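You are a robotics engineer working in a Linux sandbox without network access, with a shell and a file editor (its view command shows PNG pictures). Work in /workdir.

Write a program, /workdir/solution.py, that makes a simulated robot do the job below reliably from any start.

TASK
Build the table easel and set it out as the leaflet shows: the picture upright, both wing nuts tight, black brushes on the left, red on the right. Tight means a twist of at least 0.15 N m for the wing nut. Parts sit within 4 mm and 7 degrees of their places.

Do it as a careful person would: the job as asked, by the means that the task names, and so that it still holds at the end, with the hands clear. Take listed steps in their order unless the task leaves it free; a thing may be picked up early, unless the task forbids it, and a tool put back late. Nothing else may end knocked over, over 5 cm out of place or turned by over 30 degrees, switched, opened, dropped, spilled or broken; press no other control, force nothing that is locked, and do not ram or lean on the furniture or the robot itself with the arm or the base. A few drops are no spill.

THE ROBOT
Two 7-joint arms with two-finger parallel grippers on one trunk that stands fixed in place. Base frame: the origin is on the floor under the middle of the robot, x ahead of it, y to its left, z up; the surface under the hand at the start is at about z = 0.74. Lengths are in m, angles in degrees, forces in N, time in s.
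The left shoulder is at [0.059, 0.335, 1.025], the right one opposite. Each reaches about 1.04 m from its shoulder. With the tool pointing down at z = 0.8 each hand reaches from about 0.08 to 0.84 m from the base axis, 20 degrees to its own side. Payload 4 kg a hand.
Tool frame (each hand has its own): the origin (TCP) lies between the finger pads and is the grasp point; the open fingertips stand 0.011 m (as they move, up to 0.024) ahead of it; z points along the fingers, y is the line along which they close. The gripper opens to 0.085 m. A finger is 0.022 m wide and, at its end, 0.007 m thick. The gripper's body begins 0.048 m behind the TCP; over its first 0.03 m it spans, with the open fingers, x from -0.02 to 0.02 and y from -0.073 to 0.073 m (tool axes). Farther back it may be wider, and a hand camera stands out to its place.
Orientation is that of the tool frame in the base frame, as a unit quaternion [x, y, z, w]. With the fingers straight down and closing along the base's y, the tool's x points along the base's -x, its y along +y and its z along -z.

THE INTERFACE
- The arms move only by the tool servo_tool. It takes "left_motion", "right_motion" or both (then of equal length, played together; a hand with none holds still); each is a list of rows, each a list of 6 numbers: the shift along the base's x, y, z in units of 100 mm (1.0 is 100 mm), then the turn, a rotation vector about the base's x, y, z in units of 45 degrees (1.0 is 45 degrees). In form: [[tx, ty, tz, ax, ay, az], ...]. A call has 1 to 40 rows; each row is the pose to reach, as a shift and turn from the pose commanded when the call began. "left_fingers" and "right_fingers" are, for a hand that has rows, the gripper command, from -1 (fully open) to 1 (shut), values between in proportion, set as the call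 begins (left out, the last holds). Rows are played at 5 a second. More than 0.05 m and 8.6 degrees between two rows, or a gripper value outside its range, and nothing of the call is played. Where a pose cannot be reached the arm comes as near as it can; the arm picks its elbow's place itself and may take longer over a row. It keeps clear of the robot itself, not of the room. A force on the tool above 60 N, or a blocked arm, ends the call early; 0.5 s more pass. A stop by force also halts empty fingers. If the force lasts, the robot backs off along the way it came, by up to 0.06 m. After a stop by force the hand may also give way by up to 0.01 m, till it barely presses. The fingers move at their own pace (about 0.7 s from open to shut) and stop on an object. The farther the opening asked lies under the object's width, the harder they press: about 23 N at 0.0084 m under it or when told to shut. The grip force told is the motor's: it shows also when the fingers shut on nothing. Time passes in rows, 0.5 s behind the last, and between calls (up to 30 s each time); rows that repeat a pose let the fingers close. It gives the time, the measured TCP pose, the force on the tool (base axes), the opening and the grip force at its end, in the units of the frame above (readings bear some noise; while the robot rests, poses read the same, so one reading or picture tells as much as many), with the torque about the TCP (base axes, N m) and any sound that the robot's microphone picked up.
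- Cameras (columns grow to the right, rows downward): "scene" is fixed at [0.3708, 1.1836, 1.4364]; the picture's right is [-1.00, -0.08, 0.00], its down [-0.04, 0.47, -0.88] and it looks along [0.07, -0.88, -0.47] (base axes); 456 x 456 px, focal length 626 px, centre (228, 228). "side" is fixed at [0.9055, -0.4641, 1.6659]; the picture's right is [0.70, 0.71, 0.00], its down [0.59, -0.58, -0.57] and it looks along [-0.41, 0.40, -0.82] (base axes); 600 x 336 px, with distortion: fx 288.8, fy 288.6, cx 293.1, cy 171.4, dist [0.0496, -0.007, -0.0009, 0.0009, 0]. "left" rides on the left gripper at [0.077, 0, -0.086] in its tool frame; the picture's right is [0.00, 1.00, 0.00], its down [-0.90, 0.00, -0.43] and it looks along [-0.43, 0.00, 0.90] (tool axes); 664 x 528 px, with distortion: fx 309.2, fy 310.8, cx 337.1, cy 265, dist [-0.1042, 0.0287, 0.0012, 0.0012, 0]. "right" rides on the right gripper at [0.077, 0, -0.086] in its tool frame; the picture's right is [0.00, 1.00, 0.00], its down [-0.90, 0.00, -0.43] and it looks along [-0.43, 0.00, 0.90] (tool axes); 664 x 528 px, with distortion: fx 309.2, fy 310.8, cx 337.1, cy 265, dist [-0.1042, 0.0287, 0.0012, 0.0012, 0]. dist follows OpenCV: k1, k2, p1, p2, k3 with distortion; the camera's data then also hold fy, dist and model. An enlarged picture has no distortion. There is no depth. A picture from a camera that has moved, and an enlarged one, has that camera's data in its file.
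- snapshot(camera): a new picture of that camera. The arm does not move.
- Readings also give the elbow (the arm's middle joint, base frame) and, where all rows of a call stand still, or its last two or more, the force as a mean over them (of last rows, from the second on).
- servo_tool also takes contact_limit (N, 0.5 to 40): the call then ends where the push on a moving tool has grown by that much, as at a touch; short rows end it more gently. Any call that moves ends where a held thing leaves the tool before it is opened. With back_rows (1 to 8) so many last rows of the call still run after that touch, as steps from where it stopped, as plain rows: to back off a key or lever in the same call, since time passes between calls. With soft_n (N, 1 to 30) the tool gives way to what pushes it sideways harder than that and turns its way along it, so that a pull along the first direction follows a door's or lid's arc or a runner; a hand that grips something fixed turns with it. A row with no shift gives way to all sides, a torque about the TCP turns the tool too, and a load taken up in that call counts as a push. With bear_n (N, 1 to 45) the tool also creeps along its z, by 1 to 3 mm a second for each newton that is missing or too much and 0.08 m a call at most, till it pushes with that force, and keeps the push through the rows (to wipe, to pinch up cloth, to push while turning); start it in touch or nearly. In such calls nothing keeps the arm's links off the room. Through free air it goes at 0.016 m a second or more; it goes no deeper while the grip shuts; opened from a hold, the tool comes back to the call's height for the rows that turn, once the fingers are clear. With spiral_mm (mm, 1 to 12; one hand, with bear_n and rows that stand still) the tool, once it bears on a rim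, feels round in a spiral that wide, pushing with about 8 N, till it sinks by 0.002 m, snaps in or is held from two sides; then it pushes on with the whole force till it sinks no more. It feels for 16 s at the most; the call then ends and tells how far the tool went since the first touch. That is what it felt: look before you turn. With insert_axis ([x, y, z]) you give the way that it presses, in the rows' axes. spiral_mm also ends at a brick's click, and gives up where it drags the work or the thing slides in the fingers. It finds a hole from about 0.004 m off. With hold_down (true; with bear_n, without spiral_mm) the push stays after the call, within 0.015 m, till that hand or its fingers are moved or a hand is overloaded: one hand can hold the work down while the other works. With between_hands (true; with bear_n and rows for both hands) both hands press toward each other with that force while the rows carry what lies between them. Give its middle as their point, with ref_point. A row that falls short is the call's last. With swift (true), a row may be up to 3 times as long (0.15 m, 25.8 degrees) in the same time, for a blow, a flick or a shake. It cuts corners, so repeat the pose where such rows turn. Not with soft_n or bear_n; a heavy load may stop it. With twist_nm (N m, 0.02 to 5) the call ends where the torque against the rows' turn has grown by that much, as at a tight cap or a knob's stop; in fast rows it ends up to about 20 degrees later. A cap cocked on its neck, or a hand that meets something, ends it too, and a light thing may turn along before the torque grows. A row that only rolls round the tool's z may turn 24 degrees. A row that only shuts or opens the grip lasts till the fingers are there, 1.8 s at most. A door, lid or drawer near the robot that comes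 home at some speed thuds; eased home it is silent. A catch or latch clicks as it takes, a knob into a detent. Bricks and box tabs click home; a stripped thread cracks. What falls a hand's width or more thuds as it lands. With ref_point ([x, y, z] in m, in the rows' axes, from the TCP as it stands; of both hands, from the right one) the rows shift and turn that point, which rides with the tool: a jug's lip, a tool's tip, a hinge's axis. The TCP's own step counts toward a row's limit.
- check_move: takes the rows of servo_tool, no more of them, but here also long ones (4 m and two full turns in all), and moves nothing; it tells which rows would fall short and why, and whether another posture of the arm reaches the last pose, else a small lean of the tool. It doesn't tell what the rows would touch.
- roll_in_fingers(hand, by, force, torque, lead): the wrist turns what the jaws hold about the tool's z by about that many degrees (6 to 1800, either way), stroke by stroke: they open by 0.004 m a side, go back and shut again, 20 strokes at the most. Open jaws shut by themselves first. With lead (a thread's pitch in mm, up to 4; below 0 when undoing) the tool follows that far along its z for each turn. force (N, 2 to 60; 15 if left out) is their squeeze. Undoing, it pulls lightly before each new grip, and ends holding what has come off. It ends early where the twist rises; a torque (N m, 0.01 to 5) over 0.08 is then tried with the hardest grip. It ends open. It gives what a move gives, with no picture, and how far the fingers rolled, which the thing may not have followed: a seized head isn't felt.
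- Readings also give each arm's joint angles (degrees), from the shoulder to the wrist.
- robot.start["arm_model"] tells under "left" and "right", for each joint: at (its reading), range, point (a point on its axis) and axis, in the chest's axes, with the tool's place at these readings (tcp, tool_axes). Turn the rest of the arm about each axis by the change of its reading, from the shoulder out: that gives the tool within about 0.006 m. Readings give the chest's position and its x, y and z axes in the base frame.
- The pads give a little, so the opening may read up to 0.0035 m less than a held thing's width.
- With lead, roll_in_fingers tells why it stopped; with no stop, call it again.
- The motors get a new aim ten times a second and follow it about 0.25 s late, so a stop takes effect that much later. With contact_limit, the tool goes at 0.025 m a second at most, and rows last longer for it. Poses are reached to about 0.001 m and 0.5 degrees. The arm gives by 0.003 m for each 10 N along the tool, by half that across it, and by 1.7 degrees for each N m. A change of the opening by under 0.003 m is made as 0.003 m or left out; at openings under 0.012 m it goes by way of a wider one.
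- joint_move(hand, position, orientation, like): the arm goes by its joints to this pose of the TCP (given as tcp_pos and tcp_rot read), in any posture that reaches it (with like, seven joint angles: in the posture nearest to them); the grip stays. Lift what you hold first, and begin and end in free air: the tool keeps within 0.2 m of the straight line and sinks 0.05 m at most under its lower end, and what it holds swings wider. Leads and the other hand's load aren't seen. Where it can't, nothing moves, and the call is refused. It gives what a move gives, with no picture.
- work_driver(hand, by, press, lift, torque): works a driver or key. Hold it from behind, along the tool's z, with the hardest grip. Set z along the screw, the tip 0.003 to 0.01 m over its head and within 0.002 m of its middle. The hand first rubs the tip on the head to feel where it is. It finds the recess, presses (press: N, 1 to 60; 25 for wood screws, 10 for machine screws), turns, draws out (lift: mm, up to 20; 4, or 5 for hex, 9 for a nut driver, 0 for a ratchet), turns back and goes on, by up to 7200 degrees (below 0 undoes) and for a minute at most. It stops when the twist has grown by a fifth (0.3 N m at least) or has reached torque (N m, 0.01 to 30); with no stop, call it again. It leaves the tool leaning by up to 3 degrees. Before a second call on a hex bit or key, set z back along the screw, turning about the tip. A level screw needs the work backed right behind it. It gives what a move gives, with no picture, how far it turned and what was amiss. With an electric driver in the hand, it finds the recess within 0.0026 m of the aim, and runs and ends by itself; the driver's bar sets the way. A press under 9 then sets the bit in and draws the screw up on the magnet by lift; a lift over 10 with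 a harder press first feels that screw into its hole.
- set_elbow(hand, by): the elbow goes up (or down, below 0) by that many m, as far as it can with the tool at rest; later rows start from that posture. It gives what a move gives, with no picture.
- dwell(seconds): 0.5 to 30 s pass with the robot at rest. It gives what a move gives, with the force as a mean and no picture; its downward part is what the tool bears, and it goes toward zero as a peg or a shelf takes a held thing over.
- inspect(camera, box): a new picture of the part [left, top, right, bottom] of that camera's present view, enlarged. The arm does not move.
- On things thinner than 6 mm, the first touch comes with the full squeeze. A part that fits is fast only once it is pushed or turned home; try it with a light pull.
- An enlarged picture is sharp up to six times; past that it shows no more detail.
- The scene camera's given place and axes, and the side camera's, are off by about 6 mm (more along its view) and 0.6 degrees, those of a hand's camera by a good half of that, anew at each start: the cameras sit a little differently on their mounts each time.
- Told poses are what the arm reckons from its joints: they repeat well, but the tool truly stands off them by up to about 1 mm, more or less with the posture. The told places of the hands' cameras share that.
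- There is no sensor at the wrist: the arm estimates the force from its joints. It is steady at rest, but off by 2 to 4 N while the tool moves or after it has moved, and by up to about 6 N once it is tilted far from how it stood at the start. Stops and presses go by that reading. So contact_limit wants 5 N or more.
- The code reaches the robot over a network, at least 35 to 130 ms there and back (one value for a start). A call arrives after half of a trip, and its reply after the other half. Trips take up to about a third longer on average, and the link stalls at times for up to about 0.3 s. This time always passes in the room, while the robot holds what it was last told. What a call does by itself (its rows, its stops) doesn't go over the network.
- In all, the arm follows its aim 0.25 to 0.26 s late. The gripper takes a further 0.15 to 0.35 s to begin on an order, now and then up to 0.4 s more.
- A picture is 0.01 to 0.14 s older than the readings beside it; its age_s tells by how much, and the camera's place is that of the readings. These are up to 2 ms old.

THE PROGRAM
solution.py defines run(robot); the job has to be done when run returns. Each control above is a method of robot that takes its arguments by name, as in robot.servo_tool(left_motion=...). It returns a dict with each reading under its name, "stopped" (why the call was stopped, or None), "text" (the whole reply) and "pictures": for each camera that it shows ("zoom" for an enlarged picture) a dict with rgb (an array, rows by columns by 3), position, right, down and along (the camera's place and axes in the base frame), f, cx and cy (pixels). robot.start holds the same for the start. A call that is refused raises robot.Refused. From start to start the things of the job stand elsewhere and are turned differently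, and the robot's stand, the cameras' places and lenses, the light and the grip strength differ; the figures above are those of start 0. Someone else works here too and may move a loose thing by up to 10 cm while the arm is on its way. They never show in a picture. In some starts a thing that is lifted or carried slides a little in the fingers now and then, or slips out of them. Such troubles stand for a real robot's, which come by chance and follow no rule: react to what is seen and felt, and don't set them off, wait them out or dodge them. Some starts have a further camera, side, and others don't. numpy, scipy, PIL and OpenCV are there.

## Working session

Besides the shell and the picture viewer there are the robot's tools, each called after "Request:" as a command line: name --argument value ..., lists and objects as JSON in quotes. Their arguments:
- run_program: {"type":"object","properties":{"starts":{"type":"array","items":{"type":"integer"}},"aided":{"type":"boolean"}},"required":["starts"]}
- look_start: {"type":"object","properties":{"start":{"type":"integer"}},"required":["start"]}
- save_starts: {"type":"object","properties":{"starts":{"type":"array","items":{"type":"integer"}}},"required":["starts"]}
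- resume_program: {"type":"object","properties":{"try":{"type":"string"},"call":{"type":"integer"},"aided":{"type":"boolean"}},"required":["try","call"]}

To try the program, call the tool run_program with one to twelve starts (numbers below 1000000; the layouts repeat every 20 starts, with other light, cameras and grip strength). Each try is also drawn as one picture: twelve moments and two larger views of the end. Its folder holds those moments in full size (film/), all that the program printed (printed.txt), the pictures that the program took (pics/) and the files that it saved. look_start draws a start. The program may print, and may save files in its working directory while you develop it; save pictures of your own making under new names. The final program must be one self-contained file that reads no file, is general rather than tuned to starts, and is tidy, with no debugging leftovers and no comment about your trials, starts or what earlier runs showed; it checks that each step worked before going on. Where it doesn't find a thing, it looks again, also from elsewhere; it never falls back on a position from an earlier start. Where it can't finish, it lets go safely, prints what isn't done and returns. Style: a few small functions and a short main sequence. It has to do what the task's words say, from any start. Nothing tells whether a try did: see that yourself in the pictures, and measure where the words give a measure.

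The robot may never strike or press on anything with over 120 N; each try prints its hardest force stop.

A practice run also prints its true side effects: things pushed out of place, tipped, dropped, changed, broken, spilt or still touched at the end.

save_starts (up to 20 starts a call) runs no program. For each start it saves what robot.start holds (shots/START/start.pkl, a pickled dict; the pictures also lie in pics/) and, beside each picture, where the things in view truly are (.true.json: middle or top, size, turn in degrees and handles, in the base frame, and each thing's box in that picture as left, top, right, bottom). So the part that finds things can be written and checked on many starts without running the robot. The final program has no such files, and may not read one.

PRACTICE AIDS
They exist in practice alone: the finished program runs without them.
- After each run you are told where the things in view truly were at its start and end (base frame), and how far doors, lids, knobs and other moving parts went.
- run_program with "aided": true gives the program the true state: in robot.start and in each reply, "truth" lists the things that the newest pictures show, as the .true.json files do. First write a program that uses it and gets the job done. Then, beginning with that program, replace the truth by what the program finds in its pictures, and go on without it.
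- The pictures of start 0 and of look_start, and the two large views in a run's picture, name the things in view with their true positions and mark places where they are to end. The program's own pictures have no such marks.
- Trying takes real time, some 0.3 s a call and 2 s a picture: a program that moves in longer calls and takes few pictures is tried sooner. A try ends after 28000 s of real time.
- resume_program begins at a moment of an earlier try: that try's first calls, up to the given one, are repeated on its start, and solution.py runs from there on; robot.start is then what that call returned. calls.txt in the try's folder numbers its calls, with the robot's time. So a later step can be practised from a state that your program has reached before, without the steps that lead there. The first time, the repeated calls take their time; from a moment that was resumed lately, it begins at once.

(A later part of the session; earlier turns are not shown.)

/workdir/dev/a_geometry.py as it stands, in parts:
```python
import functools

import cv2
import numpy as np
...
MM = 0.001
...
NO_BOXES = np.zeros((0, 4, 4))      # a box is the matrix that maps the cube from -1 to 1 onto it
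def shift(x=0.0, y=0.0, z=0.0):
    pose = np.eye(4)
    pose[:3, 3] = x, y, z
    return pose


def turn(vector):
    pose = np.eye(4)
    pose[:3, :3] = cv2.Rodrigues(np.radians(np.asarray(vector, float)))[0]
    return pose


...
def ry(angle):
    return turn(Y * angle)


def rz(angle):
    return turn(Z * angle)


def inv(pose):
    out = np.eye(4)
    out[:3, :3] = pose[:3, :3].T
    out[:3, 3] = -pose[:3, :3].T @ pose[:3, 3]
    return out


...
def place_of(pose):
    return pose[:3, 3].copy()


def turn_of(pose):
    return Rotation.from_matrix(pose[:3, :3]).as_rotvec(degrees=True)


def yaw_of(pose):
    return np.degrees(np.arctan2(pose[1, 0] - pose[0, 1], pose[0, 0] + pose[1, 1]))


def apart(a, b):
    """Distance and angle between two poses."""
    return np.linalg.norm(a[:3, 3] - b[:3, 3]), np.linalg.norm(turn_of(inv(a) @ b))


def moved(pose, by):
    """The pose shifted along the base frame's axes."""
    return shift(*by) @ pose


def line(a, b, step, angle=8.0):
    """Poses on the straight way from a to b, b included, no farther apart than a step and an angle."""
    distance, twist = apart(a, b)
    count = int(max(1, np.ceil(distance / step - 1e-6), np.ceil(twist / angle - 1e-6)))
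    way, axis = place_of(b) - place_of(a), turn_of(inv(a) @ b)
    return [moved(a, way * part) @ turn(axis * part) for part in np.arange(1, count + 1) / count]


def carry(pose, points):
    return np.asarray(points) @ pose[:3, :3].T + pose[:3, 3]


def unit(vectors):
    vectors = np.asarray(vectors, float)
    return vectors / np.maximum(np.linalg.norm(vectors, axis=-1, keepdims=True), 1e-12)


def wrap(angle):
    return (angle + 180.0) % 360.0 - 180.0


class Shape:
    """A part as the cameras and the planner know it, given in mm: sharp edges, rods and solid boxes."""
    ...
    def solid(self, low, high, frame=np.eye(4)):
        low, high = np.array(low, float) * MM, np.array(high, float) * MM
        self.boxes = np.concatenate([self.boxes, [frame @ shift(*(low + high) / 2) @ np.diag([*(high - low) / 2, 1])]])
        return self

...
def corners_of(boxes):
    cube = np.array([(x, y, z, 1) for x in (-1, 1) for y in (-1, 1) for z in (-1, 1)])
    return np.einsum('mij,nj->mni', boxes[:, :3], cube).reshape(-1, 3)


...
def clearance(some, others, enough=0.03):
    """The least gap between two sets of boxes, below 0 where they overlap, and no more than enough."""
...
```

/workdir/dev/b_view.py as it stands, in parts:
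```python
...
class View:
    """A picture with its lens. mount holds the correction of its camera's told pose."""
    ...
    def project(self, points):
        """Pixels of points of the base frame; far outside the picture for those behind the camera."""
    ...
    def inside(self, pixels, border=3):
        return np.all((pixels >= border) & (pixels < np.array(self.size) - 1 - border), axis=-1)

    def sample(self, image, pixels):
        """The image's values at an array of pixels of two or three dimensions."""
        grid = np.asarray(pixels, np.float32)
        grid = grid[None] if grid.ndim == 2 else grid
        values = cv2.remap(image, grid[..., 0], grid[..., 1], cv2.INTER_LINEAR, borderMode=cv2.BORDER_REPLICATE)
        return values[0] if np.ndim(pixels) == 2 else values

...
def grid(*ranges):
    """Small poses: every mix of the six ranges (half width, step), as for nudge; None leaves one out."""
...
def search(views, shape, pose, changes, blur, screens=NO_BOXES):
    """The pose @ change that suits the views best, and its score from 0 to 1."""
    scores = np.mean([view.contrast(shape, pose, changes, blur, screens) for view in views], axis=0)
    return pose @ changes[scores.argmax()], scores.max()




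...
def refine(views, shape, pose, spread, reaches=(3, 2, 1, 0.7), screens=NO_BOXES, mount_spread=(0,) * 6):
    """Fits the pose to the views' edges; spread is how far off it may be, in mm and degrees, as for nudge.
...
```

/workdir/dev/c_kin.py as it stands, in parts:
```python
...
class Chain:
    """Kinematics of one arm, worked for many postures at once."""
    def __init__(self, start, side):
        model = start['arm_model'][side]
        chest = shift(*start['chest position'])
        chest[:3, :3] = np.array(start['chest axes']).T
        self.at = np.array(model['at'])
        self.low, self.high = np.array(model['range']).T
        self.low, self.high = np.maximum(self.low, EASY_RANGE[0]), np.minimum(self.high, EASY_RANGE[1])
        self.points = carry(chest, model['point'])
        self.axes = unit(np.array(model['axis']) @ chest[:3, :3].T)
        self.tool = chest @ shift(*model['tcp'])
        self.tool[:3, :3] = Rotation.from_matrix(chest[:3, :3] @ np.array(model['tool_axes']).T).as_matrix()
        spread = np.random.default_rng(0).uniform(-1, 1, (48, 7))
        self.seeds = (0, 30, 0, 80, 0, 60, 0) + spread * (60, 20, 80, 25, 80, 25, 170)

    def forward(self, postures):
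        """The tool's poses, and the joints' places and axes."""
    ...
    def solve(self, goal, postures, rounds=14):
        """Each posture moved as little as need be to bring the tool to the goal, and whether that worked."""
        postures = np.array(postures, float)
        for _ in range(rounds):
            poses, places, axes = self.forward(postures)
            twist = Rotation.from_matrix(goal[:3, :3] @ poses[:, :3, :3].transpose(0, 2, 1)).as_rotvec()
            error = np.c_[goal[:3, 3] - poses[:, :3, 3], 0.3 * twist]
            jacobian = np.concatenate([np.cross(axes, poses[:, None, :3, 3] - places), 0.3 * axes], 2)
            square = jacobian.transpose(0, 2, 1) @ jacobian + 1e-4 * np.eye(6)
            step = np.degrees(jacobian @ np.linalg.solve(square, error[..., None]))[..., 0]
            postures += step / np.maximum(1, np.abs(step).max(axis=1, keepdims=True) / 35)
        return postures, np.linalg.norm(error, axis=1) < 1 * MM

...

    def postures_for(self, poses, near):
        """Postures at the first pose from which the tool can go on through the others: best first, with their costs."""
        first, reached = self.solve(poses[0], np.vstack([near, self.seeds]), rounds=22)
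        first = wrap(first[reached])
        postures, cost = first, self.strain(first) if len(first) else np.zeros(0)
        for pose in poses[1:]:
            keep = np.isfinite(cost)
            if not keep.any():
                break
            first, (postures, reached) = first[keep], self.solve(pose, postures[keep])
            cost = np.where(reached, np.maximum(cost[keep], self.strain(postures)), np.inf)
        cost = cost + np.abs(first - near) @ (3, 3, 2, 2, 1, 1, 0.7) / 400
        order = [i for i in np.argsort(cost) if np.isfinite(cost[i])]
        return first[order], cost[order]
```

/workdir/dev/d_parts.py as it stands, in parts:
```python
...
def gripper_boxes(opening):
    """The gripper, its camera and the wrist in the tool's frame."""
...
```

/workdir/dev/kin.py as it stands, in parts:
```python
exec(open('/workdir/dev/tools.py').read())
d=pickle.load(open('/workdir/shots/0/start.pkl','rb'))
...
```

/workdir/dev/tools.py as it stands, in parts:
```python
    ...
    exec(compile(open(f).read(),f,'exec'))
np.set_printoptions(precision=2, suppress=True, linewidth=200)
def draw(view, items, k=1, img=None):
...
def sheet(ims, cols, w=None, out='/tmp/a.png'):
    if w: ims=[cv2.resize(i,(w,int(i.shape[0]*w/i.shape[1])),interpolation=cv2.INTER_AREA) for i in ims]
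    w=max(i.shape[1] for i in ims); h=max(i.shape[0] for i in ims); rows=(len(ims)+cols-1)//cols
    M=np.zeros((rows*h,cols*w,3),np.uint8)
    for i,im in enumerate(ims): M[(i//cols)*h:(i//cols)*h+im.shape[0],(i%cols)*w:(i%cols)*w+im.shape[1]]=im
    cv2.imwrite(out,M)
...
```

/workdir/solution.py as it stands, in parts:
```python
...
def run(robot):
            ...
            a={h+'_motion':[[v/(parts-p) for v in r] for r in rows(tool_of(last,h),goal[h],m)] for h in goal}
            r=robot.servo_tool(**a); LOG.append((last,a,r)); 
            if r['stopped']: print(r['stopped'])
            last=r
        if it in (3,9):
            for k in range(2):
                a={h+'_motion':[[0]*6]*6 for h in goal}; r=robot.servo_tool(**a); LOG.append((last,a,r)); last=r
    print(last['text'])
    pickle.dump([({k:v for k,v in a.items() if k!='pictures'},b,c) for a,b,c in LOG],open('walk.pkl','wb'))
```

View /tmp/a.png

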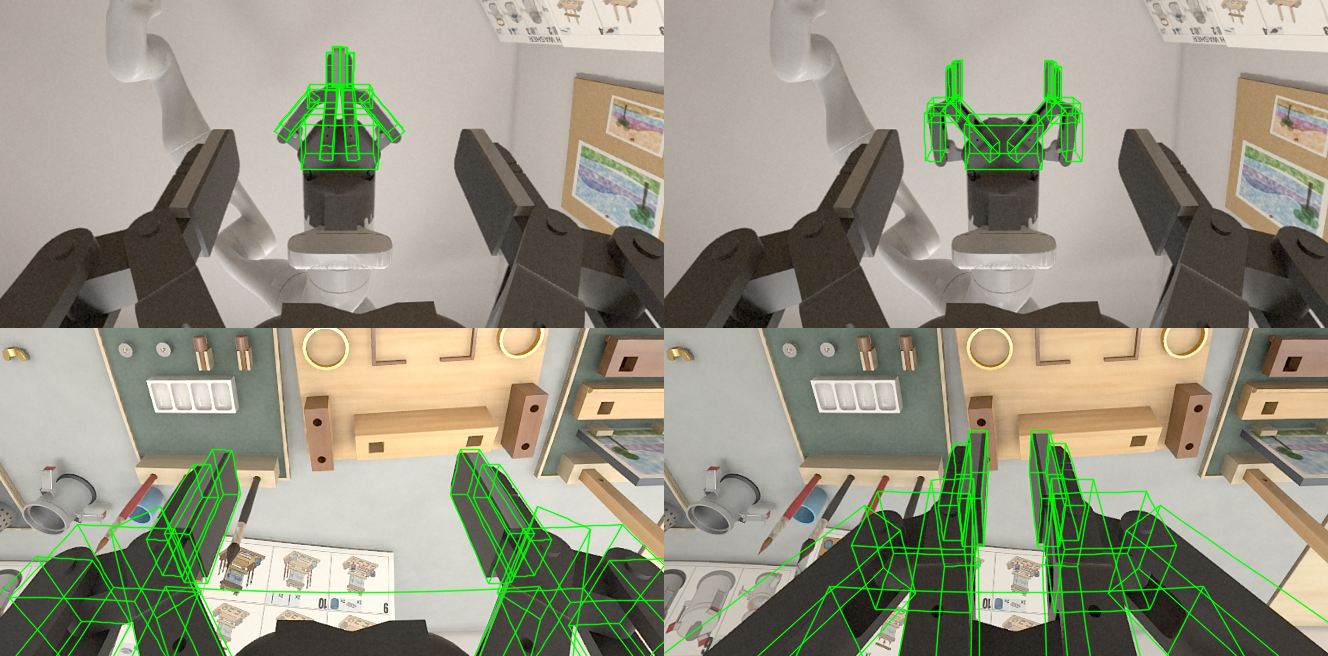

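```bash
cd /workdir; python3 - <<'EOF'
s=open('dev/c_kin.py').read()
i=s.index("    def postures_for")
s=s[:i]+'''    def track(self, postures, poses):
        """Where postures end up as the tool is servoed through the poses, and the most strain on the way."""
        postures = np.array(postures, float, ndmin=2)
        worst = np.zeros(len(postures))
        for pose in poses:
            going = np.isfinite(worst)
            if going.any():
                postures[going], reached = self.solve(pose, postures[going])
                worst[going] = np.where(reached, np.maximum(worst[going], self.strain(postures[going])), np.inf)
        return postures, worst

    def best_posture(self, poses, near):
        """The posture at the first pose from which the tool goes through the others most easily, and its cost."""
        first = wrap(self.solve(poses[0], np.vstack([near, self.seeds]), rounds=22)[0])
        cost = self.track(first, path_through(poses, 0.1, 20))[1] + np.abs(first - near) @ (3, 3, 2, 2, 1, 1, 1) / 500
        return first[cost.argmin()], cost.min()
'''
s=s.replace('''            jacobian = np''','''            if np.abs(error).max() < 0.1 * MM:
                break
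            jacobian = np''')
open('dev/c_kin.py','w').write(s)
s=open('dev/a_geometry.py').read()
s=s.replace('''def carry(pose, points):''','''def path_through(poses, step, angle=8.0):
    return [poses[0]] + [pose for a, b in zip(poses, poses[1:]) for pose in line(a, b, step, angle)]


def pointing(yaw, tilt):
    """The tool pointing down, its camera toward the robot, then leant to the camera's side and turned."""
    return rz(yaw) @ ry(180 - tilt)


def carry(pose, points):''')
s=s.replace("import functools\n","import functools\nimport itertools\n")
open('dev/a_geometry.py','w').write(s)
EOF
cat > dev/e_hand.py <<'EOF'


# ----------------------------------------------------------------------------------------------
# The hands and what stands around them
# ----------------------------------------------------------------------------------------------
class Trouble(Exception):
    """A step did not work."""


class Part:
    def __init__(self, kind, pose):
        self.kind, self.pose, self.shape = kind, pose, SHAPES[kind]
        self.seat = None        # once it is built in, its place in the base's frame

    @property
    def boxes(self):
        return self.pose @ self.shape.boxes


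class Bench:
    """All that is known of the table."""

    def __init__(self, robot):
        self.parts = []
        self.clutter = NO_BOXES
        self.table = Shape().solid((0, -1000, 640), (1300, 1000, 740)).boxes
        self.hands = {side: Hand(robot, side, self) for side in SIDES}

    def all(self, kind):
        return [part for part in self.parts if part.kind == kind]

    @property
    def base(self):
        return self.all('base')[0]

    def screens(self, *but):
        """The boxes of the parts, which may hide things from a camera."""
        return np.concatenate([NO_BOXES] + [part.boxes for part in self.parts if part not in but])

    def obstacles(self, hand, *but):
        return np.concatenate([self.screens(hand.load, *but), self.table, self.clutter, hand.other.boxes()])


class Hand:
    """One arm with its gripper and camera. pose is where the tool is meant to be, felt where it reads."""

    def __init__(self, robot, side, bench):
        self.robot, self.side, self.bench = robot, side, bench
        self.chain = Chain(robot.start, side)
        self.mount, self.bias = np.zeros(6), np.eye(4)
        self.lens = View(robot.start['pictures'][side], self.mount)
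        self.load, self.hold = None, None       # the part in the fingers, and its pose in the tool's frame
        self.read(robot.start)
        self.pose = self.felt

    @property
    def other(self):
        return self.bench.hands['left' if self.side == 'right' else 'right']

    @property
    def felt(self):
        return self.told @ self.bias

    def boxes(self):
        """The gripper in the base frame."""
        return self.pose @ gripper_boxes(round(self.opening, 3))

    def read(self, reply):
        self.told = shift(*reply[self.side + '_tcp_pos'])
        self.told[:3, :3] = Rotation.from_quat(reply[self.side + '_tcp_rot']).as_matrix()
        self.joints = np.array(reply[self.side + '_joint angles'], float)
        self.force = np.array(reply[self.side + '_ft_force'], float)
        self.torque = np.array(reply[self.side + '_ft_torque'], float)
        self.opening = reply[self.side + '_opening']
        if self.load:
            self.load.pose = self.felt @ self.hold

    def follow(self, poses, **options):
        """Plays one row for each pose. Gives the reason if it was stopped."""
        for first in range(0, len(poses), 40):
            some = poses[first:first + 40]
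            rows = [[*(place_of(pose) - place_of(self.pose)) * 10, *turn_of(pose @ inv(self.pose)) / 45] for pose in some]
            reply = self.robot.servo_tool(**{self.side + '_motion': np.round(rows, 6).tolist()}, **options)
            self.read(reply)
            astray = reply['stopped'] or 'bear_n' in options or 'soft_n' in options
            self.pose = self.felt if astray else some[-1]
            if reply['stopped']:
                return reply['stopped']
        return None

    def go(self, *poses, step=0.025, **options):
        return self.follow(path_through([self.pose, *poses], step)[1:], **options)

    def fingers(self, opening):
        command = float(np.clip(1 - 2 * opening / FULL_OPENING, -1, 1))
        self.follow([self.pose], **{self.side + '_fingers': command})

    def look(self, points=None):
        """A new picture from this hand's camera, enlarged about the points if they fill little of it."""
        box = None
        if points is not None:
            self.lens.told = self.felt @ CAMERA
            pixels = self.lens.project(points)
            middle, half = (pixels.max(axis=0) + pixels.min(axis=0)) / 2, np.ptp(pixels, axis=0) / 2 + 12
            half = np.array(self.lens.size) / 2 * max(0.2, *(2 * half / self.lens.size))
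            if half[0] < 0.4 * self.lens.size[0]:
                middle = np.clip(middle, half, self.lens.size - half)
                box = [int(value) for value in (*middle - half, *middle + half)]
        if box:
            picture = self.robot.inspect(camera=self.side, box=box)['pictures']['zoom']
        else:
            picture = self.robot.snapshot(camera=self.side)['pictures'][self.side]
        view = View(picture, self.mount)
        self.pose = view.told @ inv(CAMERA)
        self.bias = inv(self.told) @ self.pose
        view.screens = np.concatenate([self.boxes()[:11], self.other.boxes()])
        if self.load:
            self.load.pose = self.pose @ self.hold
        return view

    def travel(self, goal, then=()):
        """Takes the tool to the goal by a clear way, in a posture that lets it go on through the poses in then."""
        wanted, cost = self.chain.best_posture([goal, *then], self.joints)
        if not np.isfinite(cost):
            raise Trouble('the arm cannot reach there')
        onward = path_through([goal, *then], 0.1, 20)
        is_clear = self.clear_test(goal)
        for out, back in self.detours(goal, is_clear):
            leave, cross, arrive = line(self.pose, out, 0.03), line(out, back, 0.04), line(back, goal, 0.03)
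            start, strain = self.chain.track(self.joints, leave)
            if not np.isfinite(strain[0]) or not is_clear(line(out, back, 0.015, 4)):
                continue
            end, strain = self.chain.track(start, cross + arrive)
            if np.isfinite(strain[0]) and self.chain.track(end, onward)[1][0] < cost + 0.6:
                stop = self.follow(leave * (out is not self.pose) + cross + arrive * (back is not goal))
                break
            end, strain = self.chain.track(wanted, line(goal, back, 0.03))
            postures = np.linspace(start[0], end[0], int(np.abs(end - start).max() / 3) + 2)
            if np.isfinite(strain[0]) and is_clear(self.chain.forward(postures)[0]):
                stop = self.follow(leave * (out is not self.pose)) or self.swing(end[0]) or self.go(back, goal, step=0.03)
                break
        else:
            raise Trouble('there is no clear way for the arm')
        if stop or apart(self.felt, goal)[0] > 6 * MM:
            self.pose = self.felt
            raise Trouble(stop or 'the arm fell short')

    def clear_test(self, goal):
        """A test for poses on the way to the goal: they keep 2 cm from things, less only near its two ends."""
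        body, obstacles = gripper_boxes(round(self.opening, 3)), self.bench.obstacles(self)
        if self.load:
            body = np.concatenate([body, self.hold @ self.load.shape.boxes])
        ends = [(place_of(end), clearance(end @ body, obstacles) - 1.5 * MM) for end in (self.pose, goal)]

        def margin(pose):
            return min(0.02, *(gap + 0.06 * np.linalg.norm(place_of(pose) - place) for place, gap in ends))

        return lambda poses: all(clearance(pose @ body, obstacles, 0.021) > margin(pose) for pose in poses)

    def detours(self, goal, is_clear):
        """Pairs of poses above or before the tool and the goal, the shortest way first."""
        lifts = [(0, 0, up) for up in (0.03, 0.07, 0.12, 0.18, 0.26)]
        lifts += [(-back, 0, up) for back, up in ((0.03, 0.03), (0.07, 0.07), (0.12, 0.12), (0.12, 0.2), (0.1, 0), (0.2, 0.06))]
        outs, backs = ([end] + [moved(end, lift) for lift in lifts if is_clear(line(end, moved(end, lift), 0.015))]
                       for end in (self.pose, goal))
        return sorted(itertools.product(outs, backs), key=lambda pair: sum(
            np.linalg.norm(place_of(a) - place_of(b)) for a, b in zip((self.pose, *pair), (*pair, goal))))

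    def swing(self, posture):
        """Moves the joints straight to the posture, a piece at a time."""
        for step in np.linspace(self.joints, posture, int(np.abs(posture - self.joints).max() / 70) + 2)[1:]:
            pose = self.chain.forward(step)[0][0]
            reply = self.robot.joint_move(hand=self.side, position=place_of(pose).tolist(), like=step.tolist(),
                                          orientation=Rotation.from_matrix(pose[:3, :3]).as_quat().tolist())
            self.read(reply)
            self.pose = self.felt
            if reply['stopped']:
                return reply['stopped']
        return None

    def viewpoint(self, target, distance, yaw, lean=0.0):
        """A pose whose camera has the target in clear view, the wrist leant toward the shoulder."""
        axis = unit(np.cross(Z, self.chain.points[1] - target))
        eye = place_of(CAMERA) + distance * unit((-0.26, 0, 0.97))
        return shift(*target) @ turn(axis * lean) @ pointing(yaw, 0) @ shift(*-eye)

    def park(self):
        """Takes the hand out of the other's way."""
        place = np.array([0.36, 0.45 * SIDES[self.side], 1.1])
        if np.linalg.norm(place_of(self.pose) - place) > 0.03:
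            self.travel(shift(*place) @ pointing(yaw_of(self.pose @ ry(180)), 0))
EOF
cat > dev/f_survey.py <<'EOF'


# ----------------------------------------------------------------------------------------------
# Finding things
# ----------------------------------------------------------------------------------------------
CELL = 0.002
CELLS = np.stack(np.meshgrid(np.arange(0.1, 1.05, CELL), np.arange(-0.8, 0.8, CELL), [0.0], indexing='ij'), -1)[:, :, 0]


def top_view(view, height):
    """The view's colours at the cells of a level plane, the table's grey as 1, and which cells it shows."""
    points = CELLS + height * Z
    pixels = view.project(points)
    colours = view.sample(view.rgb, pixels).astype(np.float32) + 4
    shown = view.inside(pixels) & ~hidden_cells(view, height, view.screens)
    grey = shown & (colours.max(axis=2) < 1.3 * colours.min(axis=2)) & (colours.min(axis=2) > 60)
    return colours / np.median(colours[grey if grey.any() else shown], axis=0), shown


def hidden_cells(view, height, boxes):
    """The cells of a level plane that the boxes hide from the view."""
    eye, mask = place_of(view.pose), np.zeros(CELLS.shape[:2], np.uint8)
    for corners in corners_of(boxes).reshape(-1, 8, 3):
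        if height < corners[:, 2].max() and corners[:, 2].min() < eye[2]:
            cast = eye + (corners - eye) * (eye[2] - height) / np.clip(eye[2] - corners[:, 2:], 0.005, eye[2] - height)
            cv2.fillConvexPoly(mask, cv2.convexHull(np.round((cast - CELLS[0, 0])[:, 1::-1] / CELL).astype(np.int32)), 1)
    return mask > 0


def is_wood(colours):
    return colours[..., 0] > 1.35 * colours[..., 2]


def is_felt(colours):
    return (colours[..., 1] > 1.12 * colours[..., 0]) & (colours[..., 1] > 0.98 * colours[..., 2]) & (colours[..., 1] < 0.75)


def vote(views, height, test):
    """For each cell from -1 to 1: whether the views that show it find the test true."""
    tops = [top_view(view, height) for view in views]
    return sum(shown * (2.0 * test(colours) - 1) for colours, shown in tops) / np.maximum(1, sum(shown for _, shown in tops))


def find_rectangle(votes, size, allowed=True):
    """The pose of the middle of a rectangle that has the votes, with a border round it that has not."""
    best, pose = -np.inf, None
    offsets = np.stack(np.meshgrid(*[np.arange(-110, 111) * CELL] * 2, [0.0], indexing='ij'), -1)[:, :, 0]
    for yaw in range(-40, 41, 2):
        over = (np.abs(carry(rz(-yaw), offsets))[..., :2] - np.array(size) / 2).max(axis=2)
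        inner, border = over < 0, (over >= 0) & (over < 0.014)
        scores = cv2.filter2D(votes, -1, inner / inner.sum() - border / border.sum(), borderType=cv2.BORDER_CONSTANT)
        scores = scores * allowed
        if scores.max() > best:
            best, pose = scores.max(), shift(*CELLS.reshape(-1, 3)[scores.argmax()] + 0.74 * Z) @ rz(yaw)
    return pose, best / 2


def locate(views, shape, guess, reach, turning, screens=NO_BOXES):
    """A shape that lies flat within reach mm and turning degrees of the guess: its pose and the views' support."""
    step = max(1.0, reach / 8)
    pose, _ = search(views, shape, guess, grid((reach, step), (reach, step), None, None, None, (turning, step * 0.6)), step, screens)
    return refine(views, shape, pose, (step * 2, step * 2, 0.3, 0.05, 0.05, step), (step + 1, 2, 1, 0.7), screens)


def find_base(bench):
    """Looks over the table with both hands till the base is found."""
    views = []
    for ahead in (0.42, 0.52, 0.32):
        for side, hand in bench.hands.items():
            hand.travel(shift(ahead, 0.24 * SIDES[side], 1.15) @ pointing(12, 0))
        views += [hand.look() for hand in bench.hands.values()]
        pose, score = find_rectangle(vote(views, 0.76, is_wood), (0.2, 0.3))
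        if score > 0.55:
            bench.parts.append(Part('base', pose))
            return views
    raise Trouble('the base was not found')


def calibrate(hand, yaws):
    """Finds how the hand's camera sits on its mount, from views of the base taken all round."""
    base, views, places = hand.bench.base, [], []
    for yaw, distance, lean in zip(yaws, (0.33, 0.26, 0.33, 0.26), (10, 25, 25, 15)):
        hand.travel(hand.viewpoint(carry(base.pose, (0, 0, 0.03)), distance, yaw, lean))
        views.append(hand.look())
        pose, _ = search(views[-1:], base.shape, base.pose, grid((22, 2), (22, 2), (8, 8), None, None, (3, 1.5)), 2)
        places.append(place_of(refine(views[-1:], base.shape, pose, (4, 4, 8, 0.3, 0.3, 2), (4, 3, 2, 1))[0]))
    terms = np.concatenate([np.c_[np.eye(3)[:, :2], -view.pose[:3, :3]] for view in views])
    solution = np.linalg.lstsq(terms, np.concatenate(places - base.pose[2, 3] * Z), rcond=None)[0]
    hand.mount[:3] += solution[2:] / MM
    guess = shift(*solution[:2], base.pose[2, 3]) @ rz(yaw_of(pose))
    base.pose, support = refine(views, base.shape, guess, (3, 3, 0.3, 0.02, 0.02, 2), (3, 2, 1.5, 1, 0.7),
                                mount_spread=(3, 3, 3, 0.5, 0.5, 0.5))
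    trace('calibrate', hand.side, hand.mount, base.pose, support)
    if support < 0.5:
        raise Trouble('the base does not look as it should')
    return views


def find_tray(bench, hand, kind, middle, views):
    """The tray on that hand's side of the base, and the parts packed in it."""
    beside = (CELLS[..., 1] - bench.base.pose[1, 3]) * SIDES[hand.side] > 0.2
    pose, score = find_rectangle(vote(views, 0.748, is_felt), (0.26, 0.22), beside)
    pose = pose @ at(-middle)
    hand.travel(hand.viewpoint(carry(pose, (0, 0, 0)), 0.42, 20 * SIDES[hand.side], 5))
    view = hand.look()
    packed = np.concatenate([place @ SHAPES[name].boxes for name, place in PACKED[kind]])
    pose, support = locate([view], SHAPES[kind], pose, 24, 6, pose @ packed)
    trace(kind, pose, score, support)
    bench.parts += [Part(kind, pose)] + [Part(name, pose @ place) for name, place in PACKED[kind]]
    return view


def survey(bench):
    left, right = bench.hands['left'], bench.hands['right']
    views = find_base(bench)
    right.park()
    views += calibrate(left, (180, 120, 70, 20))
    views.append(find_tray(bench, left, 'wood tray', -35, views))
    left.park()
    views += calibrate(right, (100, 180, 260, 330))
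    views.append(find_tray(bench, right, 'small tray', -23, views))
    return views
EOF
cat > dev/devtail.py <<'EOF'


import pickle, time
np.set_printoptions(precision=2, suppress=True, linewidth=200)
def fmt(v):
    if isinstance(v, np.ndarray) and v.shape == (4, 4):
        return '<%s|%s>' % (' '.join('%.1f' % x for x in v[:3, 3] * 1000), ' '.join('%.1f' % x for x in turn_of(v)))
    if isinstance(v, (float, np.floating)): return '%.3g' % v
    return str(v)
class Spy:
    def __init__(self, robot):
        self.r = robot; self.n = 0; self.t = robot.start.get('time', 0); self.views = []
        self.start = robot.start; self.Refused = robot.Refused; self.last = robot.start
    def __getattr__(self, name):
        def call(**kw):
            r = getattr(self.r, name)(**kw); self.n += 1; self.t = r.get('time', self.t)
            if 'time' in r: self.last = r
            if r.get('stopped') or r.get('sound'): trace('  *', name, r.get('stopped'), r.get('sound') or '')
            return r
        return call
SPY = None
LOGF = []
def trace(*a):
    LOGF.append('[%d %.0fs] ' % (SPY.n if SPY else 0, SPY.t if SPY else 0) + ' '.join(fmt(v) for v in a))
    if not SPY: print(LOGF[-1])
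def state_of(bench):
    return dict(parts=[{k: v for k, v in vars(p).items() if k != 'shape'} for p in bench.parts], clutter=bench.clutter,
                hands={s: dict(mount=h.mount.copy(), bias=h.bias, pose=h.pose, hold=h.hold, opening=h.opening, joints=h.joints,
                               load=bench.parts.index(h.load) if h.load else None) for s, h in bench.hands.items()})
def restore(bench, st):
    bench.parts = []
    for d in st['parts']:
        p = Part(d['kind'], d['pose']); vars(p).update(d); bench.parts.append(p)
    bench.clutter = st['clutter']
    for s, d in st['hands'].items():
        h = bench.hands[s]; h.mount[:] = d['mount']; h.bias, h.pose, h.hold = d['bias'], d['pose'], d['hold']
        h.load = bench.parts[d['load']] if d['load'] is not None else None
STATES = {}
LOOKS = []
_look = Hand.look
def look(self, *a, **k):
    v = _look(self, *a, **k)
    LOOKS.append(dict(n=SPY.n, side=self.side, screens=v.screens, state=state_of(self.bench)))
    return v
Hand.look = look
def checkpoint(bench, name):
    STATES[SPY.n] = state_of(bench); trace('=== checkpoint', name)
def dev_run(robot, body, resume=None):
    global SPY
    SPY = Spy(robot)
    if resume:
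        old = pickle.load(open('/workdir/runs/%s/dev.pkl' % resume[0], 'rb'))
        SPY.start = {**old['start'], **{k: v for k, v in robot.start.items() if k != 'pictures'}}
        SPY.start['pictures'] = old['start']['pictures']; SPY.start['arm_model'] = old['start']['arm_model']; SPY.n = resume[1]
        STATES.update({k: v for k, v in old['states'].items() if k <= resume[1]})
    t0 = time.time()
    try:
        bench = Bench(SPY)
        if resume: restore(bench, old['states'][resume[1]])
        body(bench)
    except Exception:
        import traceback; trace(traceback.format_exc()[-900:]); print(LOGF[-1][-300:])
    trace('real', time.time() - t0, 'cpu', time.process_time()); print(LOGF[-1])
    open('log.txt', 'w').write('\n'.join(LOGF) + '\n')
    pickle.dump(dict(start=SPY.start, states=STATES, looks=LOOKS), open('dev.pkl', 'wb'))
EOF
cat > dev/build.sh <<'EOF'
#!/bin/bash
# dev build: sources + tracing harness + the given main
cd /workdir; cat dev/[a-z]_*.py dev/devtail.py ${1:-dev/main.py} > solution.py; python3 -c "import ast;ast.parse(open('solution.py').read())"; python3 -m pyflakes solution.py 2>/dev/null | grep -v "imported but\|redefinition" | head
EOF
chmod +x dev/build.sh
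python3 - <<'EOF'
s=open('/workdir/dev/tools.py').read()
s=s.replace("np.set_printoptions","exec(open('/workdir/dev/devtail.py').read())\nnp.set_printoptions",1)
open('/workdir/dev/tools.py','w').write(s)
EOF
cat > /tmp/w.py <<'EOF'
exec(open('dev/tools.py').read())
import types
ims=[]
for n in range(20):
    S=pickle.load(open(f'shots/{n}/start.pkl','rb')); b=Bench(types.SimpleNamespace(start=S))
    vs=[]
    for s,h in b.hands.items():
        v=h.lens; v.screens=np.concatenate([h.boxes()[:11],h.other.boxes()]); vs.append(v)
    t=time.time(); w=vote(vs,.76,is_wood); pose,sc=find_rectangle(w,(.2,.3)); f=vote(vs,.748,is_felt)
    out=[pose,sc]
    for sg,m in ((1,-35),(-1,-23)):
        p,s2=find_rectangle(f,(.26,.22),(CELLS[...,1]-pose[1,3])*sg>.2); out+=[p@at(-m),s2]
    trace(n,*out,time.time()-t,S['left_joint angles'][6],S['right_joint angles'][6])
    if n in(0,7,11,16): ims.append((np.stack([0*w,f+1,w+1],-1)*127).astype(np.uint8)[::-1,::-1])
sheet(ims,2,600)
EOF
python3 /tmp/w.py
```

```text
[0 0s] 0 <532.0 54.0 740.0|0.0 0.0 4.0> 0.71 <553.0 368.0 740.0|0.0 0.0 0.0> 0.272 <543.0 -234.0 740.0|0.0 0.0 0.0> 0.722 2.62 146 147
[0 0s] 1 <494.0 50.0 740.0|0.0 0.0 6.0> 0.797 <482.9 358.4 740.0|0.0 0.0 4.0> 0.42 <493.0 -244.0 740.0|0.0 0.0 0.0> 0.719 2.68 140 140
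[0 0s] 2 <606.0 -90.0 740.0|0.0 0.0 2.0> 0.666 <589.0 204.0 740.0|0.0 0.0 0.0> 0.258 <591.0 -388.0 740.0|0.0 0.0 0.0> 0.732 2.59 142 142
[0 0s] 3 <478.0 -26.0 740.0|0.0 0.0 2.0> 0.821 <537.0 288.0 740.0|0.0 0.0 0.0> 0.158 <438.9 -371.6 740.0|0.0 0.0 6.0> 0.755 2.76 142 143
[0 0s] 4 <506.0 -94.0 740.0|0.0 0.0 0.0> 0.76 <531.0 194.8 740.0|0.0 0.0 -2.0> 0.203 <489.0 -408.0 740.0|0.0 0.0 0.0> 0.776 2.74 141 -151
[0 0s] 5 <460.0 -8.0 740.0|0.0 0.0 -2.0> 0.735 <459.0 299.2 740.0|0.0 0.0 2.0> 0.389 <437.0 -292.0 740.0|0.0 0.0 0.0> 0.675 2.8 134 140
[0 0s] 6 <512.0 -38.0 740.0|0.0 0.0 8.0> 0.771 <491.0 278.0 740.0|0.0 0.0 0.0> 0.386 <493.0 -342.0 740.0|0.0 0.0 0.0> 0.76 2.51 137 -152
[0 0s] 7 <488.0 -46.0 740.0|0.0 0.0 4.0> 0.796 <511.0 249.2 740.0|0.0 0.0 2.0> 0.288 <499.0 -348.0 740.0|0.0 0.0 0.0> 0.766 2.71 147 144
[0 0s] 8 <464.0 114.0 740.0|0.0 0.0 -6.0> 0.904 <479.0 418.0 740.0|0.0 0.0 0.0> 0.192 <435.0 -190.0 740.0|0.0 0.0 0.0> 0.588 2.42 133 144
[0 0s] 9 <608.0 14.0 740.0|0.0 0.0 -6.0> 0.732 <607.0 328.0 740.0|0.0 0.0 0.0> 0.225 <597.0 -292.0 740.0|0.0 0.0 0.0> 0.709 2.38 145 -155
[0 0s] 10 <534.0 26.0 740.0|0.0 0.0 0.0> 0.771 <532.9 334.4 740.0|0.0 0.0 4.0> 0.3 <549.0 -278.0 740.0|0.0 0.0 0.0> 0.715 2.41 151 144
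[0 0s] 11 <490.0 -46.0 740.0|0.0 0.0 4.0> 0.696 <510.7 266.9 740.0|0.0 0.0 8.0> 0.186 <465.0 -348.0 740.0|0.0 0.0 0.0> 0.756 2.59 149 138
[0 0s] 12 <380.0 -94.0 740.0|0.0 0.0 -4.0> 0.8 <399.0 198.0 740.0|0.0 0.0 0.0> 0.299 <371.0 -392.0 740.0|0.0 0.0 0.0> 0.525 2.6 128 -146
[0 0s] 13 <416.0 -42.0 740.0|0.0 0.0 4.0> 0.649 <1009.5 381.3 740.0|0.0 0.0 26.0> 0.159 <389.0 -338.0 740.0|0.0 0.0 0.0> 0.613 3.11 145 -149
[0 0s] 14 <468.0 120.0 740.0|0.0 0.0 0.0> 0.796 <490.9 415.6 740.0|0.0 0.0 -4.0> 0.181 <443.0 -192.0 740.0|0.0 0.0 0.0> 0.762 3.16 153 140
[0 0s] 15 <402.0 -38.0 740.0|0.0 0.0 -2.0> 0.817 <866.9 363.6 740.0|0.0 0.0 -28.0> 0.17 <389.0 -344.0 740.0|0.0 0.0 0.0> 0.548 3.11 136 -151
[0 0s] 16 <404.0 -36.0 740.0|0.0 0.0 8.0> 0.761 <407.0 260.0 740.0|0.0 0.0 0.0> 0.178 <385.0 -342.0 740.0|0.0 0.0 0.0> 0.597 3.31 133 -138
[0 0s] 17 <568.0 0.0 740.0|0.0 0.0 0.0> 0.708 <593.0 299.2 740.0|0.0 0.0 2.0> 0.395 <589.0 -292.0 740.0|0.0 0.0 0.0> 0.724 3.18 138 139
[0 0s] 18 <568.0 -32.0 740.0|0.0 0.0 6.0> 0.724 <545.0 278.0 740.0|0.0 0.0 0.0> 0.295 <515.0 -344.0 740.0|0.0 0.0 0.0> 0.719 3.26 142 140
[0 0s] 19 <416.0 -46.0 740.0|0.0 0.0 6.0> 0.847 <429.0 269.2 740.0|0.0 0.0 2.0> 0.212 <385.0 -338.0 740.0|0.0 0.0 0.0> 0.606 3.33 140 -152
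```

View /tmp/a.png

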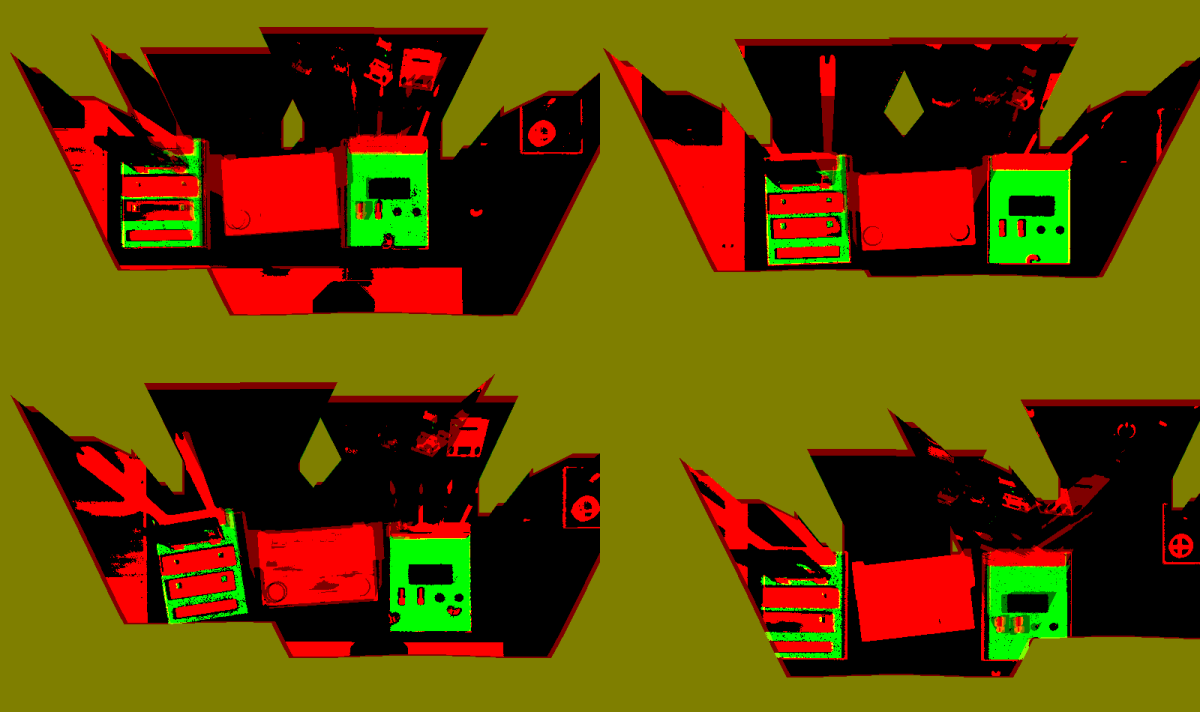

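```bash
cd /workdir; python3 - <<'EOF'
s=open('dev/f_survey.py').read()
s=s.replace('''    """For each cell from -1 to 1: whether the views that show it find the test true."""''','''    """For each cell, the share of the views that show it which find the test true."""''')
s=s.replace("shown * (2.0 * test(colours) - 1)","shown & test(colours)").replace("1.35 * colours[..., 2]","1.28 * colours[..., 2]")
s=s.replace("def find_rectangle(votes, size, allowed=True):","def find_rectangle(votes, size, band, allowed=True):")
s=s.replace('''"""The pose of the middle of a rectangle that has the votes, with a border round it that has not."""''','''"""The pose of a rectangle that has the votes in a band inside its outline and none outside, and its score."""''')
s=s.replace("inner, border = over < 0, (over","inner, border = (over < 0) & (over > -band), (over").replace("return pose, best / 2","return pose, best")
s=s.replace("(0.2, 0.3))","(0.2, 0.3), 0.1)").replace("(0.26, 0.22), beside)","(0.26, 0.22), 0.02, beside)").replace("score > 0.55","score > 0.5")
s=s.replace("""    beside = (CELLS[..., 1] - bench.base.pose[1, 3]) * SIDES[hand.side] > 0.2
""","""    beside = (CELLS[..., 1] - bench.base.pose[1, 3]) * SIDES[hand.side] > 0.2
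""")
s=s.replace("hand.travel(shift(ahead, 0.24 * SIDES[side], 1.15) @ pointing(12, 0))","hand.travel(shift(ahead, 0.24 * SIDES[side], 1.15) @ pointing(15 * np.sign(hand.joints[6]), 0))")
s=s.replace("views += calibrate(right, (100, 180, 260, 330))","views += calibrate(right, (100, 180, 260, 330) if right.joints[6] > 0 else (260, 180, 290, 340))")
open('dev/f_survey.py','w').write(s)
s=open('/tmp/w.py').read().replace("(.2,.3))","(.2,.3),.1)").replace("(.26,.22),","(.26,.22),.02,").replace("trace(n,*out,time.time()-t,S['left_joint angles'][6],S['right_joint angles'][6])","trace(n,*out[1:])")
open('/tmp/w.py','w').write(s)
EOF
python3 /tmp/w.py
cat > dev/main.py <<'EOF'
def body(bench):
    survey(bench); checkpoint(bench,'survey')
    R=bench.hands['right']; T=bench.all('small tray')[0].pose
    for tgt,yaw in (((-0.12,-0.03,0),-30),((0.05,-0.14,0),-90),((0.21,0.0,0),-180),((0.21,0.25,0),-180)):
        R.travel(R.viewpoint(carry(T,tgt),0.42,yaw,18)); R.look(); trace('view',R.joints)
def run(robot): dev_run(robot, body)
EOF
dev/build.sh
```

```text
[0 0s] 0 0.692 <553.0 370.0 740.0|0.0 0.0 0.0> 0.467 <539.0 -236.0 740.0|0.0 0.0 0.0> 0.684
[0 0s] 1 0.78 <478.9 360.4 740.0|0.0 0.0 4.0> 0.484 <493.0 -242.0 740.0|0.0 0.0 0.0> 0.699
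[0 0s] 2 0.713 <587.0 204.0 740.0|0.0 0.0 0.0> 0.475 <584.9 -651.6 740.0|0.0 0.0 -4.0> 1.21e-16
[0 0s] 3 0.809 <511.0 290.0 740.0|0.0 0.0 0.0> 0.333 <434.9 -371.6 740.0|0.0 0.0 6.0> 0.739
[0 0s] 4 0.745 <543.0 196.8 740.0|0.0 0.0 -2.0> 0.404 <485.0 -408.0 740.0|0.0 0.0 0.0> 0.829
[0 0s] 5 0.719 <459.0 301.2 740.0|0.0 0.0 2.0> 0.527 <437.0 -292.0 740.0|0.0 0.0 0.0> 0.662
[0 0s] 6 0.764 <487.0 284.0 740.0|0.0 0.0 0.0> 0.497 <493.0 -342.0 740.0|0.0 0.0 0.0> 0.778
[0 0s] 7 0.78 <505.0 249.2 740.0|0.0 0.0 2.0> 0.47 <491.0 -348.0 740.0|0.0 0.0 0.0> 0.785
[0 0s] 8 0.895 <479.0 424.0 740.0|0.0 0.0 0.0> 0.49 <435.0 -190.0 740.0|0.0 0.0 0.0> 0.671
[0 0s] 9 0.707 <607.0 328.0 740.0|0.0 0.0 0.0> 0.528 <593.0 -294.0 740.0|0.0 0.0 0.0> 0.714
[0 0s] 10 0.765 <532.9 334.4 740.0|0.0 0.0 4.0> 0.527 <549.0 -278.0 740.0|0.0 0.0 0.0> 0.585
[0 0s] 11 0.705 <508.7 268.9 740.0|0.0 0.0 8.0> 0.406 <465.0 -348.0 740.0|0.0 0.0 0.0> 0.785
[0 0s] 12 0.782 <397.0 198.0 740.0|0.0 0.0 0.0> 0.53 <367.0 -392.0 740.0|0.0 0.0 0.0> 0.587
[0 0s] 13 0.693 <387.0 264.0 740.0|0.0 0.0 0.0> 0.322 <413.0 -338.0 740.0|0.0 0.0 0.0> 0.689
[0 0s] 14 0.794 <492.9 421.6 740.0|0.0 0.0 -4.0> 0.421 <439.0 -192.0 740.0|0.0 0.0 0.0> 0.794
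[0 0s] 15 0.815 <439.0 283.2 740.0|0.0 0.0 2.0> 0.302 <439.0 -344.0 740.0|0.0 0.0 0.0> 0.619
[0 0s] 16 0.759 <403.0 262.0 740.0|0.0 0.0 0.0> 0.403 <383.0 -342.0 740.0|0.0 0.0 0.0> 0.605
[0 0s] 17 0.696 <591.0 300.0 740.0|0.0 0.0 0.0> 0.526 <587.0 -292.0 740.0|0.0 0.0 0.0> 0.717
[0 0s] 18 0.713 <545.0 278.0 740.0|0.0 0.0 0.0> 0.481 <511.0 -344.0 740.0|0.0 0.0 0.0> 0.753
[0 0s] 19 0.842 <438.9 274.4 740.0|0.0 0.0 4.0> 0.431 <383.0 -340.0 740.0|0.0 0.0 0.0> 0.66
```

Request:
run_program --starts '[2,16]'

```text
start 2: the program ran to its end; ended at 95 s after 46 calls; force stops 0; side effects: none; picture: runs/008_start2/film.png
truly, at the start (base frame, m): easel base middle [0.61, -0.09, 0.77], turned -89.0 degrees; easel upright middle [0.695, 0.259, 0.859], turned -91.0 degrees; ledge peg middle [0.534, -0.315, 0.761], turned -90.0 degrees; steel washer middle [0.53, -0.415, 0.756], turned -90.0 degrees; blue water pot middle [0.794, -0.44, 0.761], turned 78.0 degrees; easel upright middle [0.693, 0.139, 0.859], turned -91.0 degrees; ledge peg middle [0.534, -0.365, 0.761], turned -90.0 degrees; steel washer middle [0.53, -0.465, 0.756], turned -90.0 degrees; blue water pot middle [0.412, -0.382, 0.761], turned -49.0 degrees; easel ledge middle [0.586, 0.201, 0.757], turned -91.0 degrees; painted landscape block middle [0.641, 0.2, 0.798], turned -91.0 degrees; easel clamp bar middle [0.521, 0.202, 0.758], turned -91.0 degrees; easel head rail middle [0.458, 0.203, 0.758], turned -91.0 degrees; four well china palette middle [0.591, -0.39, 0.754], turned -90.0 degrees; black mop paintbrush middle [0.708, -0.315, 0.83], turned -90.0 degrees; black mop paintbrush middle [0.708, -0.415, 0.83], turned -90.0 degrees
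truly, at the end (base frame, m): easel base middle [0.61, -0.09, 0.77], turned -89.0 degrees; easel upright middle [0.695, 0.259, 0.859], turned -91.0 degrees; ledge peg middle [0.534, -0.315, 0.761], turned -90.0 degrees; steel washer middle [0.53, -0.415, 0.756], turned -90.0 degrees; blue water pot middle [0.794, -0.44, 0.761], turned 78.0 degrees; easel upright middle [0.693, 0.139, 0.859], turned -91.0 degrees; ledge peg middle [0.534, -0.365, 0.761], turned -90.0 degrees; steel washer middle [0.53, -0.465, 0.756], turned -90.0 degrees; blue water pot middle [0.412, -0.382, 0.761], turned -49.0 degrees; easel ledge middle [0.586, 0.201, 0.757], turned -91.0 degrees; painted landscape block middle [0.641, 0.2, 0.798], turned -91.0 degrees; easel clamp bar middle [0.521, 0.202, 0.758], turned -91.0 degrees; easel head rail middle [0.458, 0.203, 0.758], turned -91.0 degrees; four well china palette middle [0.591, -0.39, 0.754], turned -90.0 degrees; black mop paintbrush middle [0.708, -0.315, 0.83], turned -90.0 degrees; black mop paintbrush middle [0.708, -0.415, 0.83], turned -90.0 degrees
[46 95s] real 64.8 cpu 12.8

start 16: the program ran to its end; ended at 97 s after 42 calls; force stops 0; side effects: none; picture: runs/008_start16/film.png
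truly, at the start (base frame, m): easel base middle [0.404, -0.036, 0.77], turned -83.0 degrees; easel upright middle [0.508, 0.32, 0.859], turned -90.0 degrees; ledge peg middle [0.334, -0.265, 0.761], turned -90.0 degrees; steel washer middle [0.33, -0.365, 0.756], turned -90.0 degrees; blue water pot middle [0.553, -0.504, 0.761], turned 86.0 degrees; easel upright middle [0.508, 0.2, 0.859], turned -90.0 degrees; ledge peg middle [0.334, -0.315, 0.761], turned -90.0 degrees; steel washer middle [0.33, -0.415, 0.756], turned -90.0 degrees; blue water pot middle [0.283, -0.361, 0.767], turned -100.0 degrees; easel ledge middle [0.4, 0.26, 0.757], turned -90.0 degrees; painted landscape block middle [0.455, 0.26, 0.798], turned -90.0 degrees; easel clamp bar middle [0.335, 0.26, 0.758], turned -90.0 degrees; easel head rail middle [0.272, 0.26, 0.758], turned -90.0 degrees; four well china palette middle [0.391, -0.34, 0.754], turned -90.0 degrees; black mop paintbrush middle [0.508, -0.265, 0.83], turned -90.0 degrees; black mop paintbrush middle [0.508, -0.365, 0.83], turned -90.0 degrees
truly, at the end (base frame, m): easel base middle [0.404, -0.036, 0.77], turned -83.0 degrees; easel upright middle [0.508, 0.32, 0.859], turned -90.0 degrees; ledge peg middle [0.334, -0.265, 0.761], turned -90.0 degrees; steel washer middle [0.33, -0.365, 0.756], turned -90.0 degrees; blue water pot middle [0.553, -0.504, 0.761], turned 86.0 degrees; easel upright middle [0.508, 0.2, 0.859], turned -90.0 degrees; ledge peg middle [0.334, -0.315, 0.761], turned -90.0 degrees; steel washer middle [0.33, -0.415, 0.756], turned -90.0 degrees; blue water pot middle [0.283, -0.361, 0.767], turned -100.0 degrees; easel ledge middle [0.4, 0.26, 0.757], turned -90.0 degrees; painted landscape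 block middle [0.455, 0.26, 0.798], turned -90.0 degrees; easel clamp bar middle [0.335, 0.26, 0.758], turned -90.0 degrees; easel head rail middle [0.272, 0.26, 0.758], turned -90.0 degrees; four well china palette middle [0.391, -0.34, 0.754], turned -90.0 degrees; black mop paintbrush middle [0.508, -0.265, 0.83], turned -90.0 degrees; black mop paintbrush middle [0.508, -0.365, 0.83], turned -90.0 degrees
n.py", line 960, in body
    R.travel(R.viewpoint(carry(T,tgt),0.42,yaw,18)); R.look(); trace('view',R.joints)
    ~~~~~~~~^^^^^^^^^^^^^^^^^^^^^^^^^^^^^^^^^^^^^^^
  File "solution.py", line 702, in travel
    raise Trouble('the arm cannot reach there')
<run_path>.Trouble: the arm cannot reach there

[42 97s] real 61.8 cpu 12.3
```

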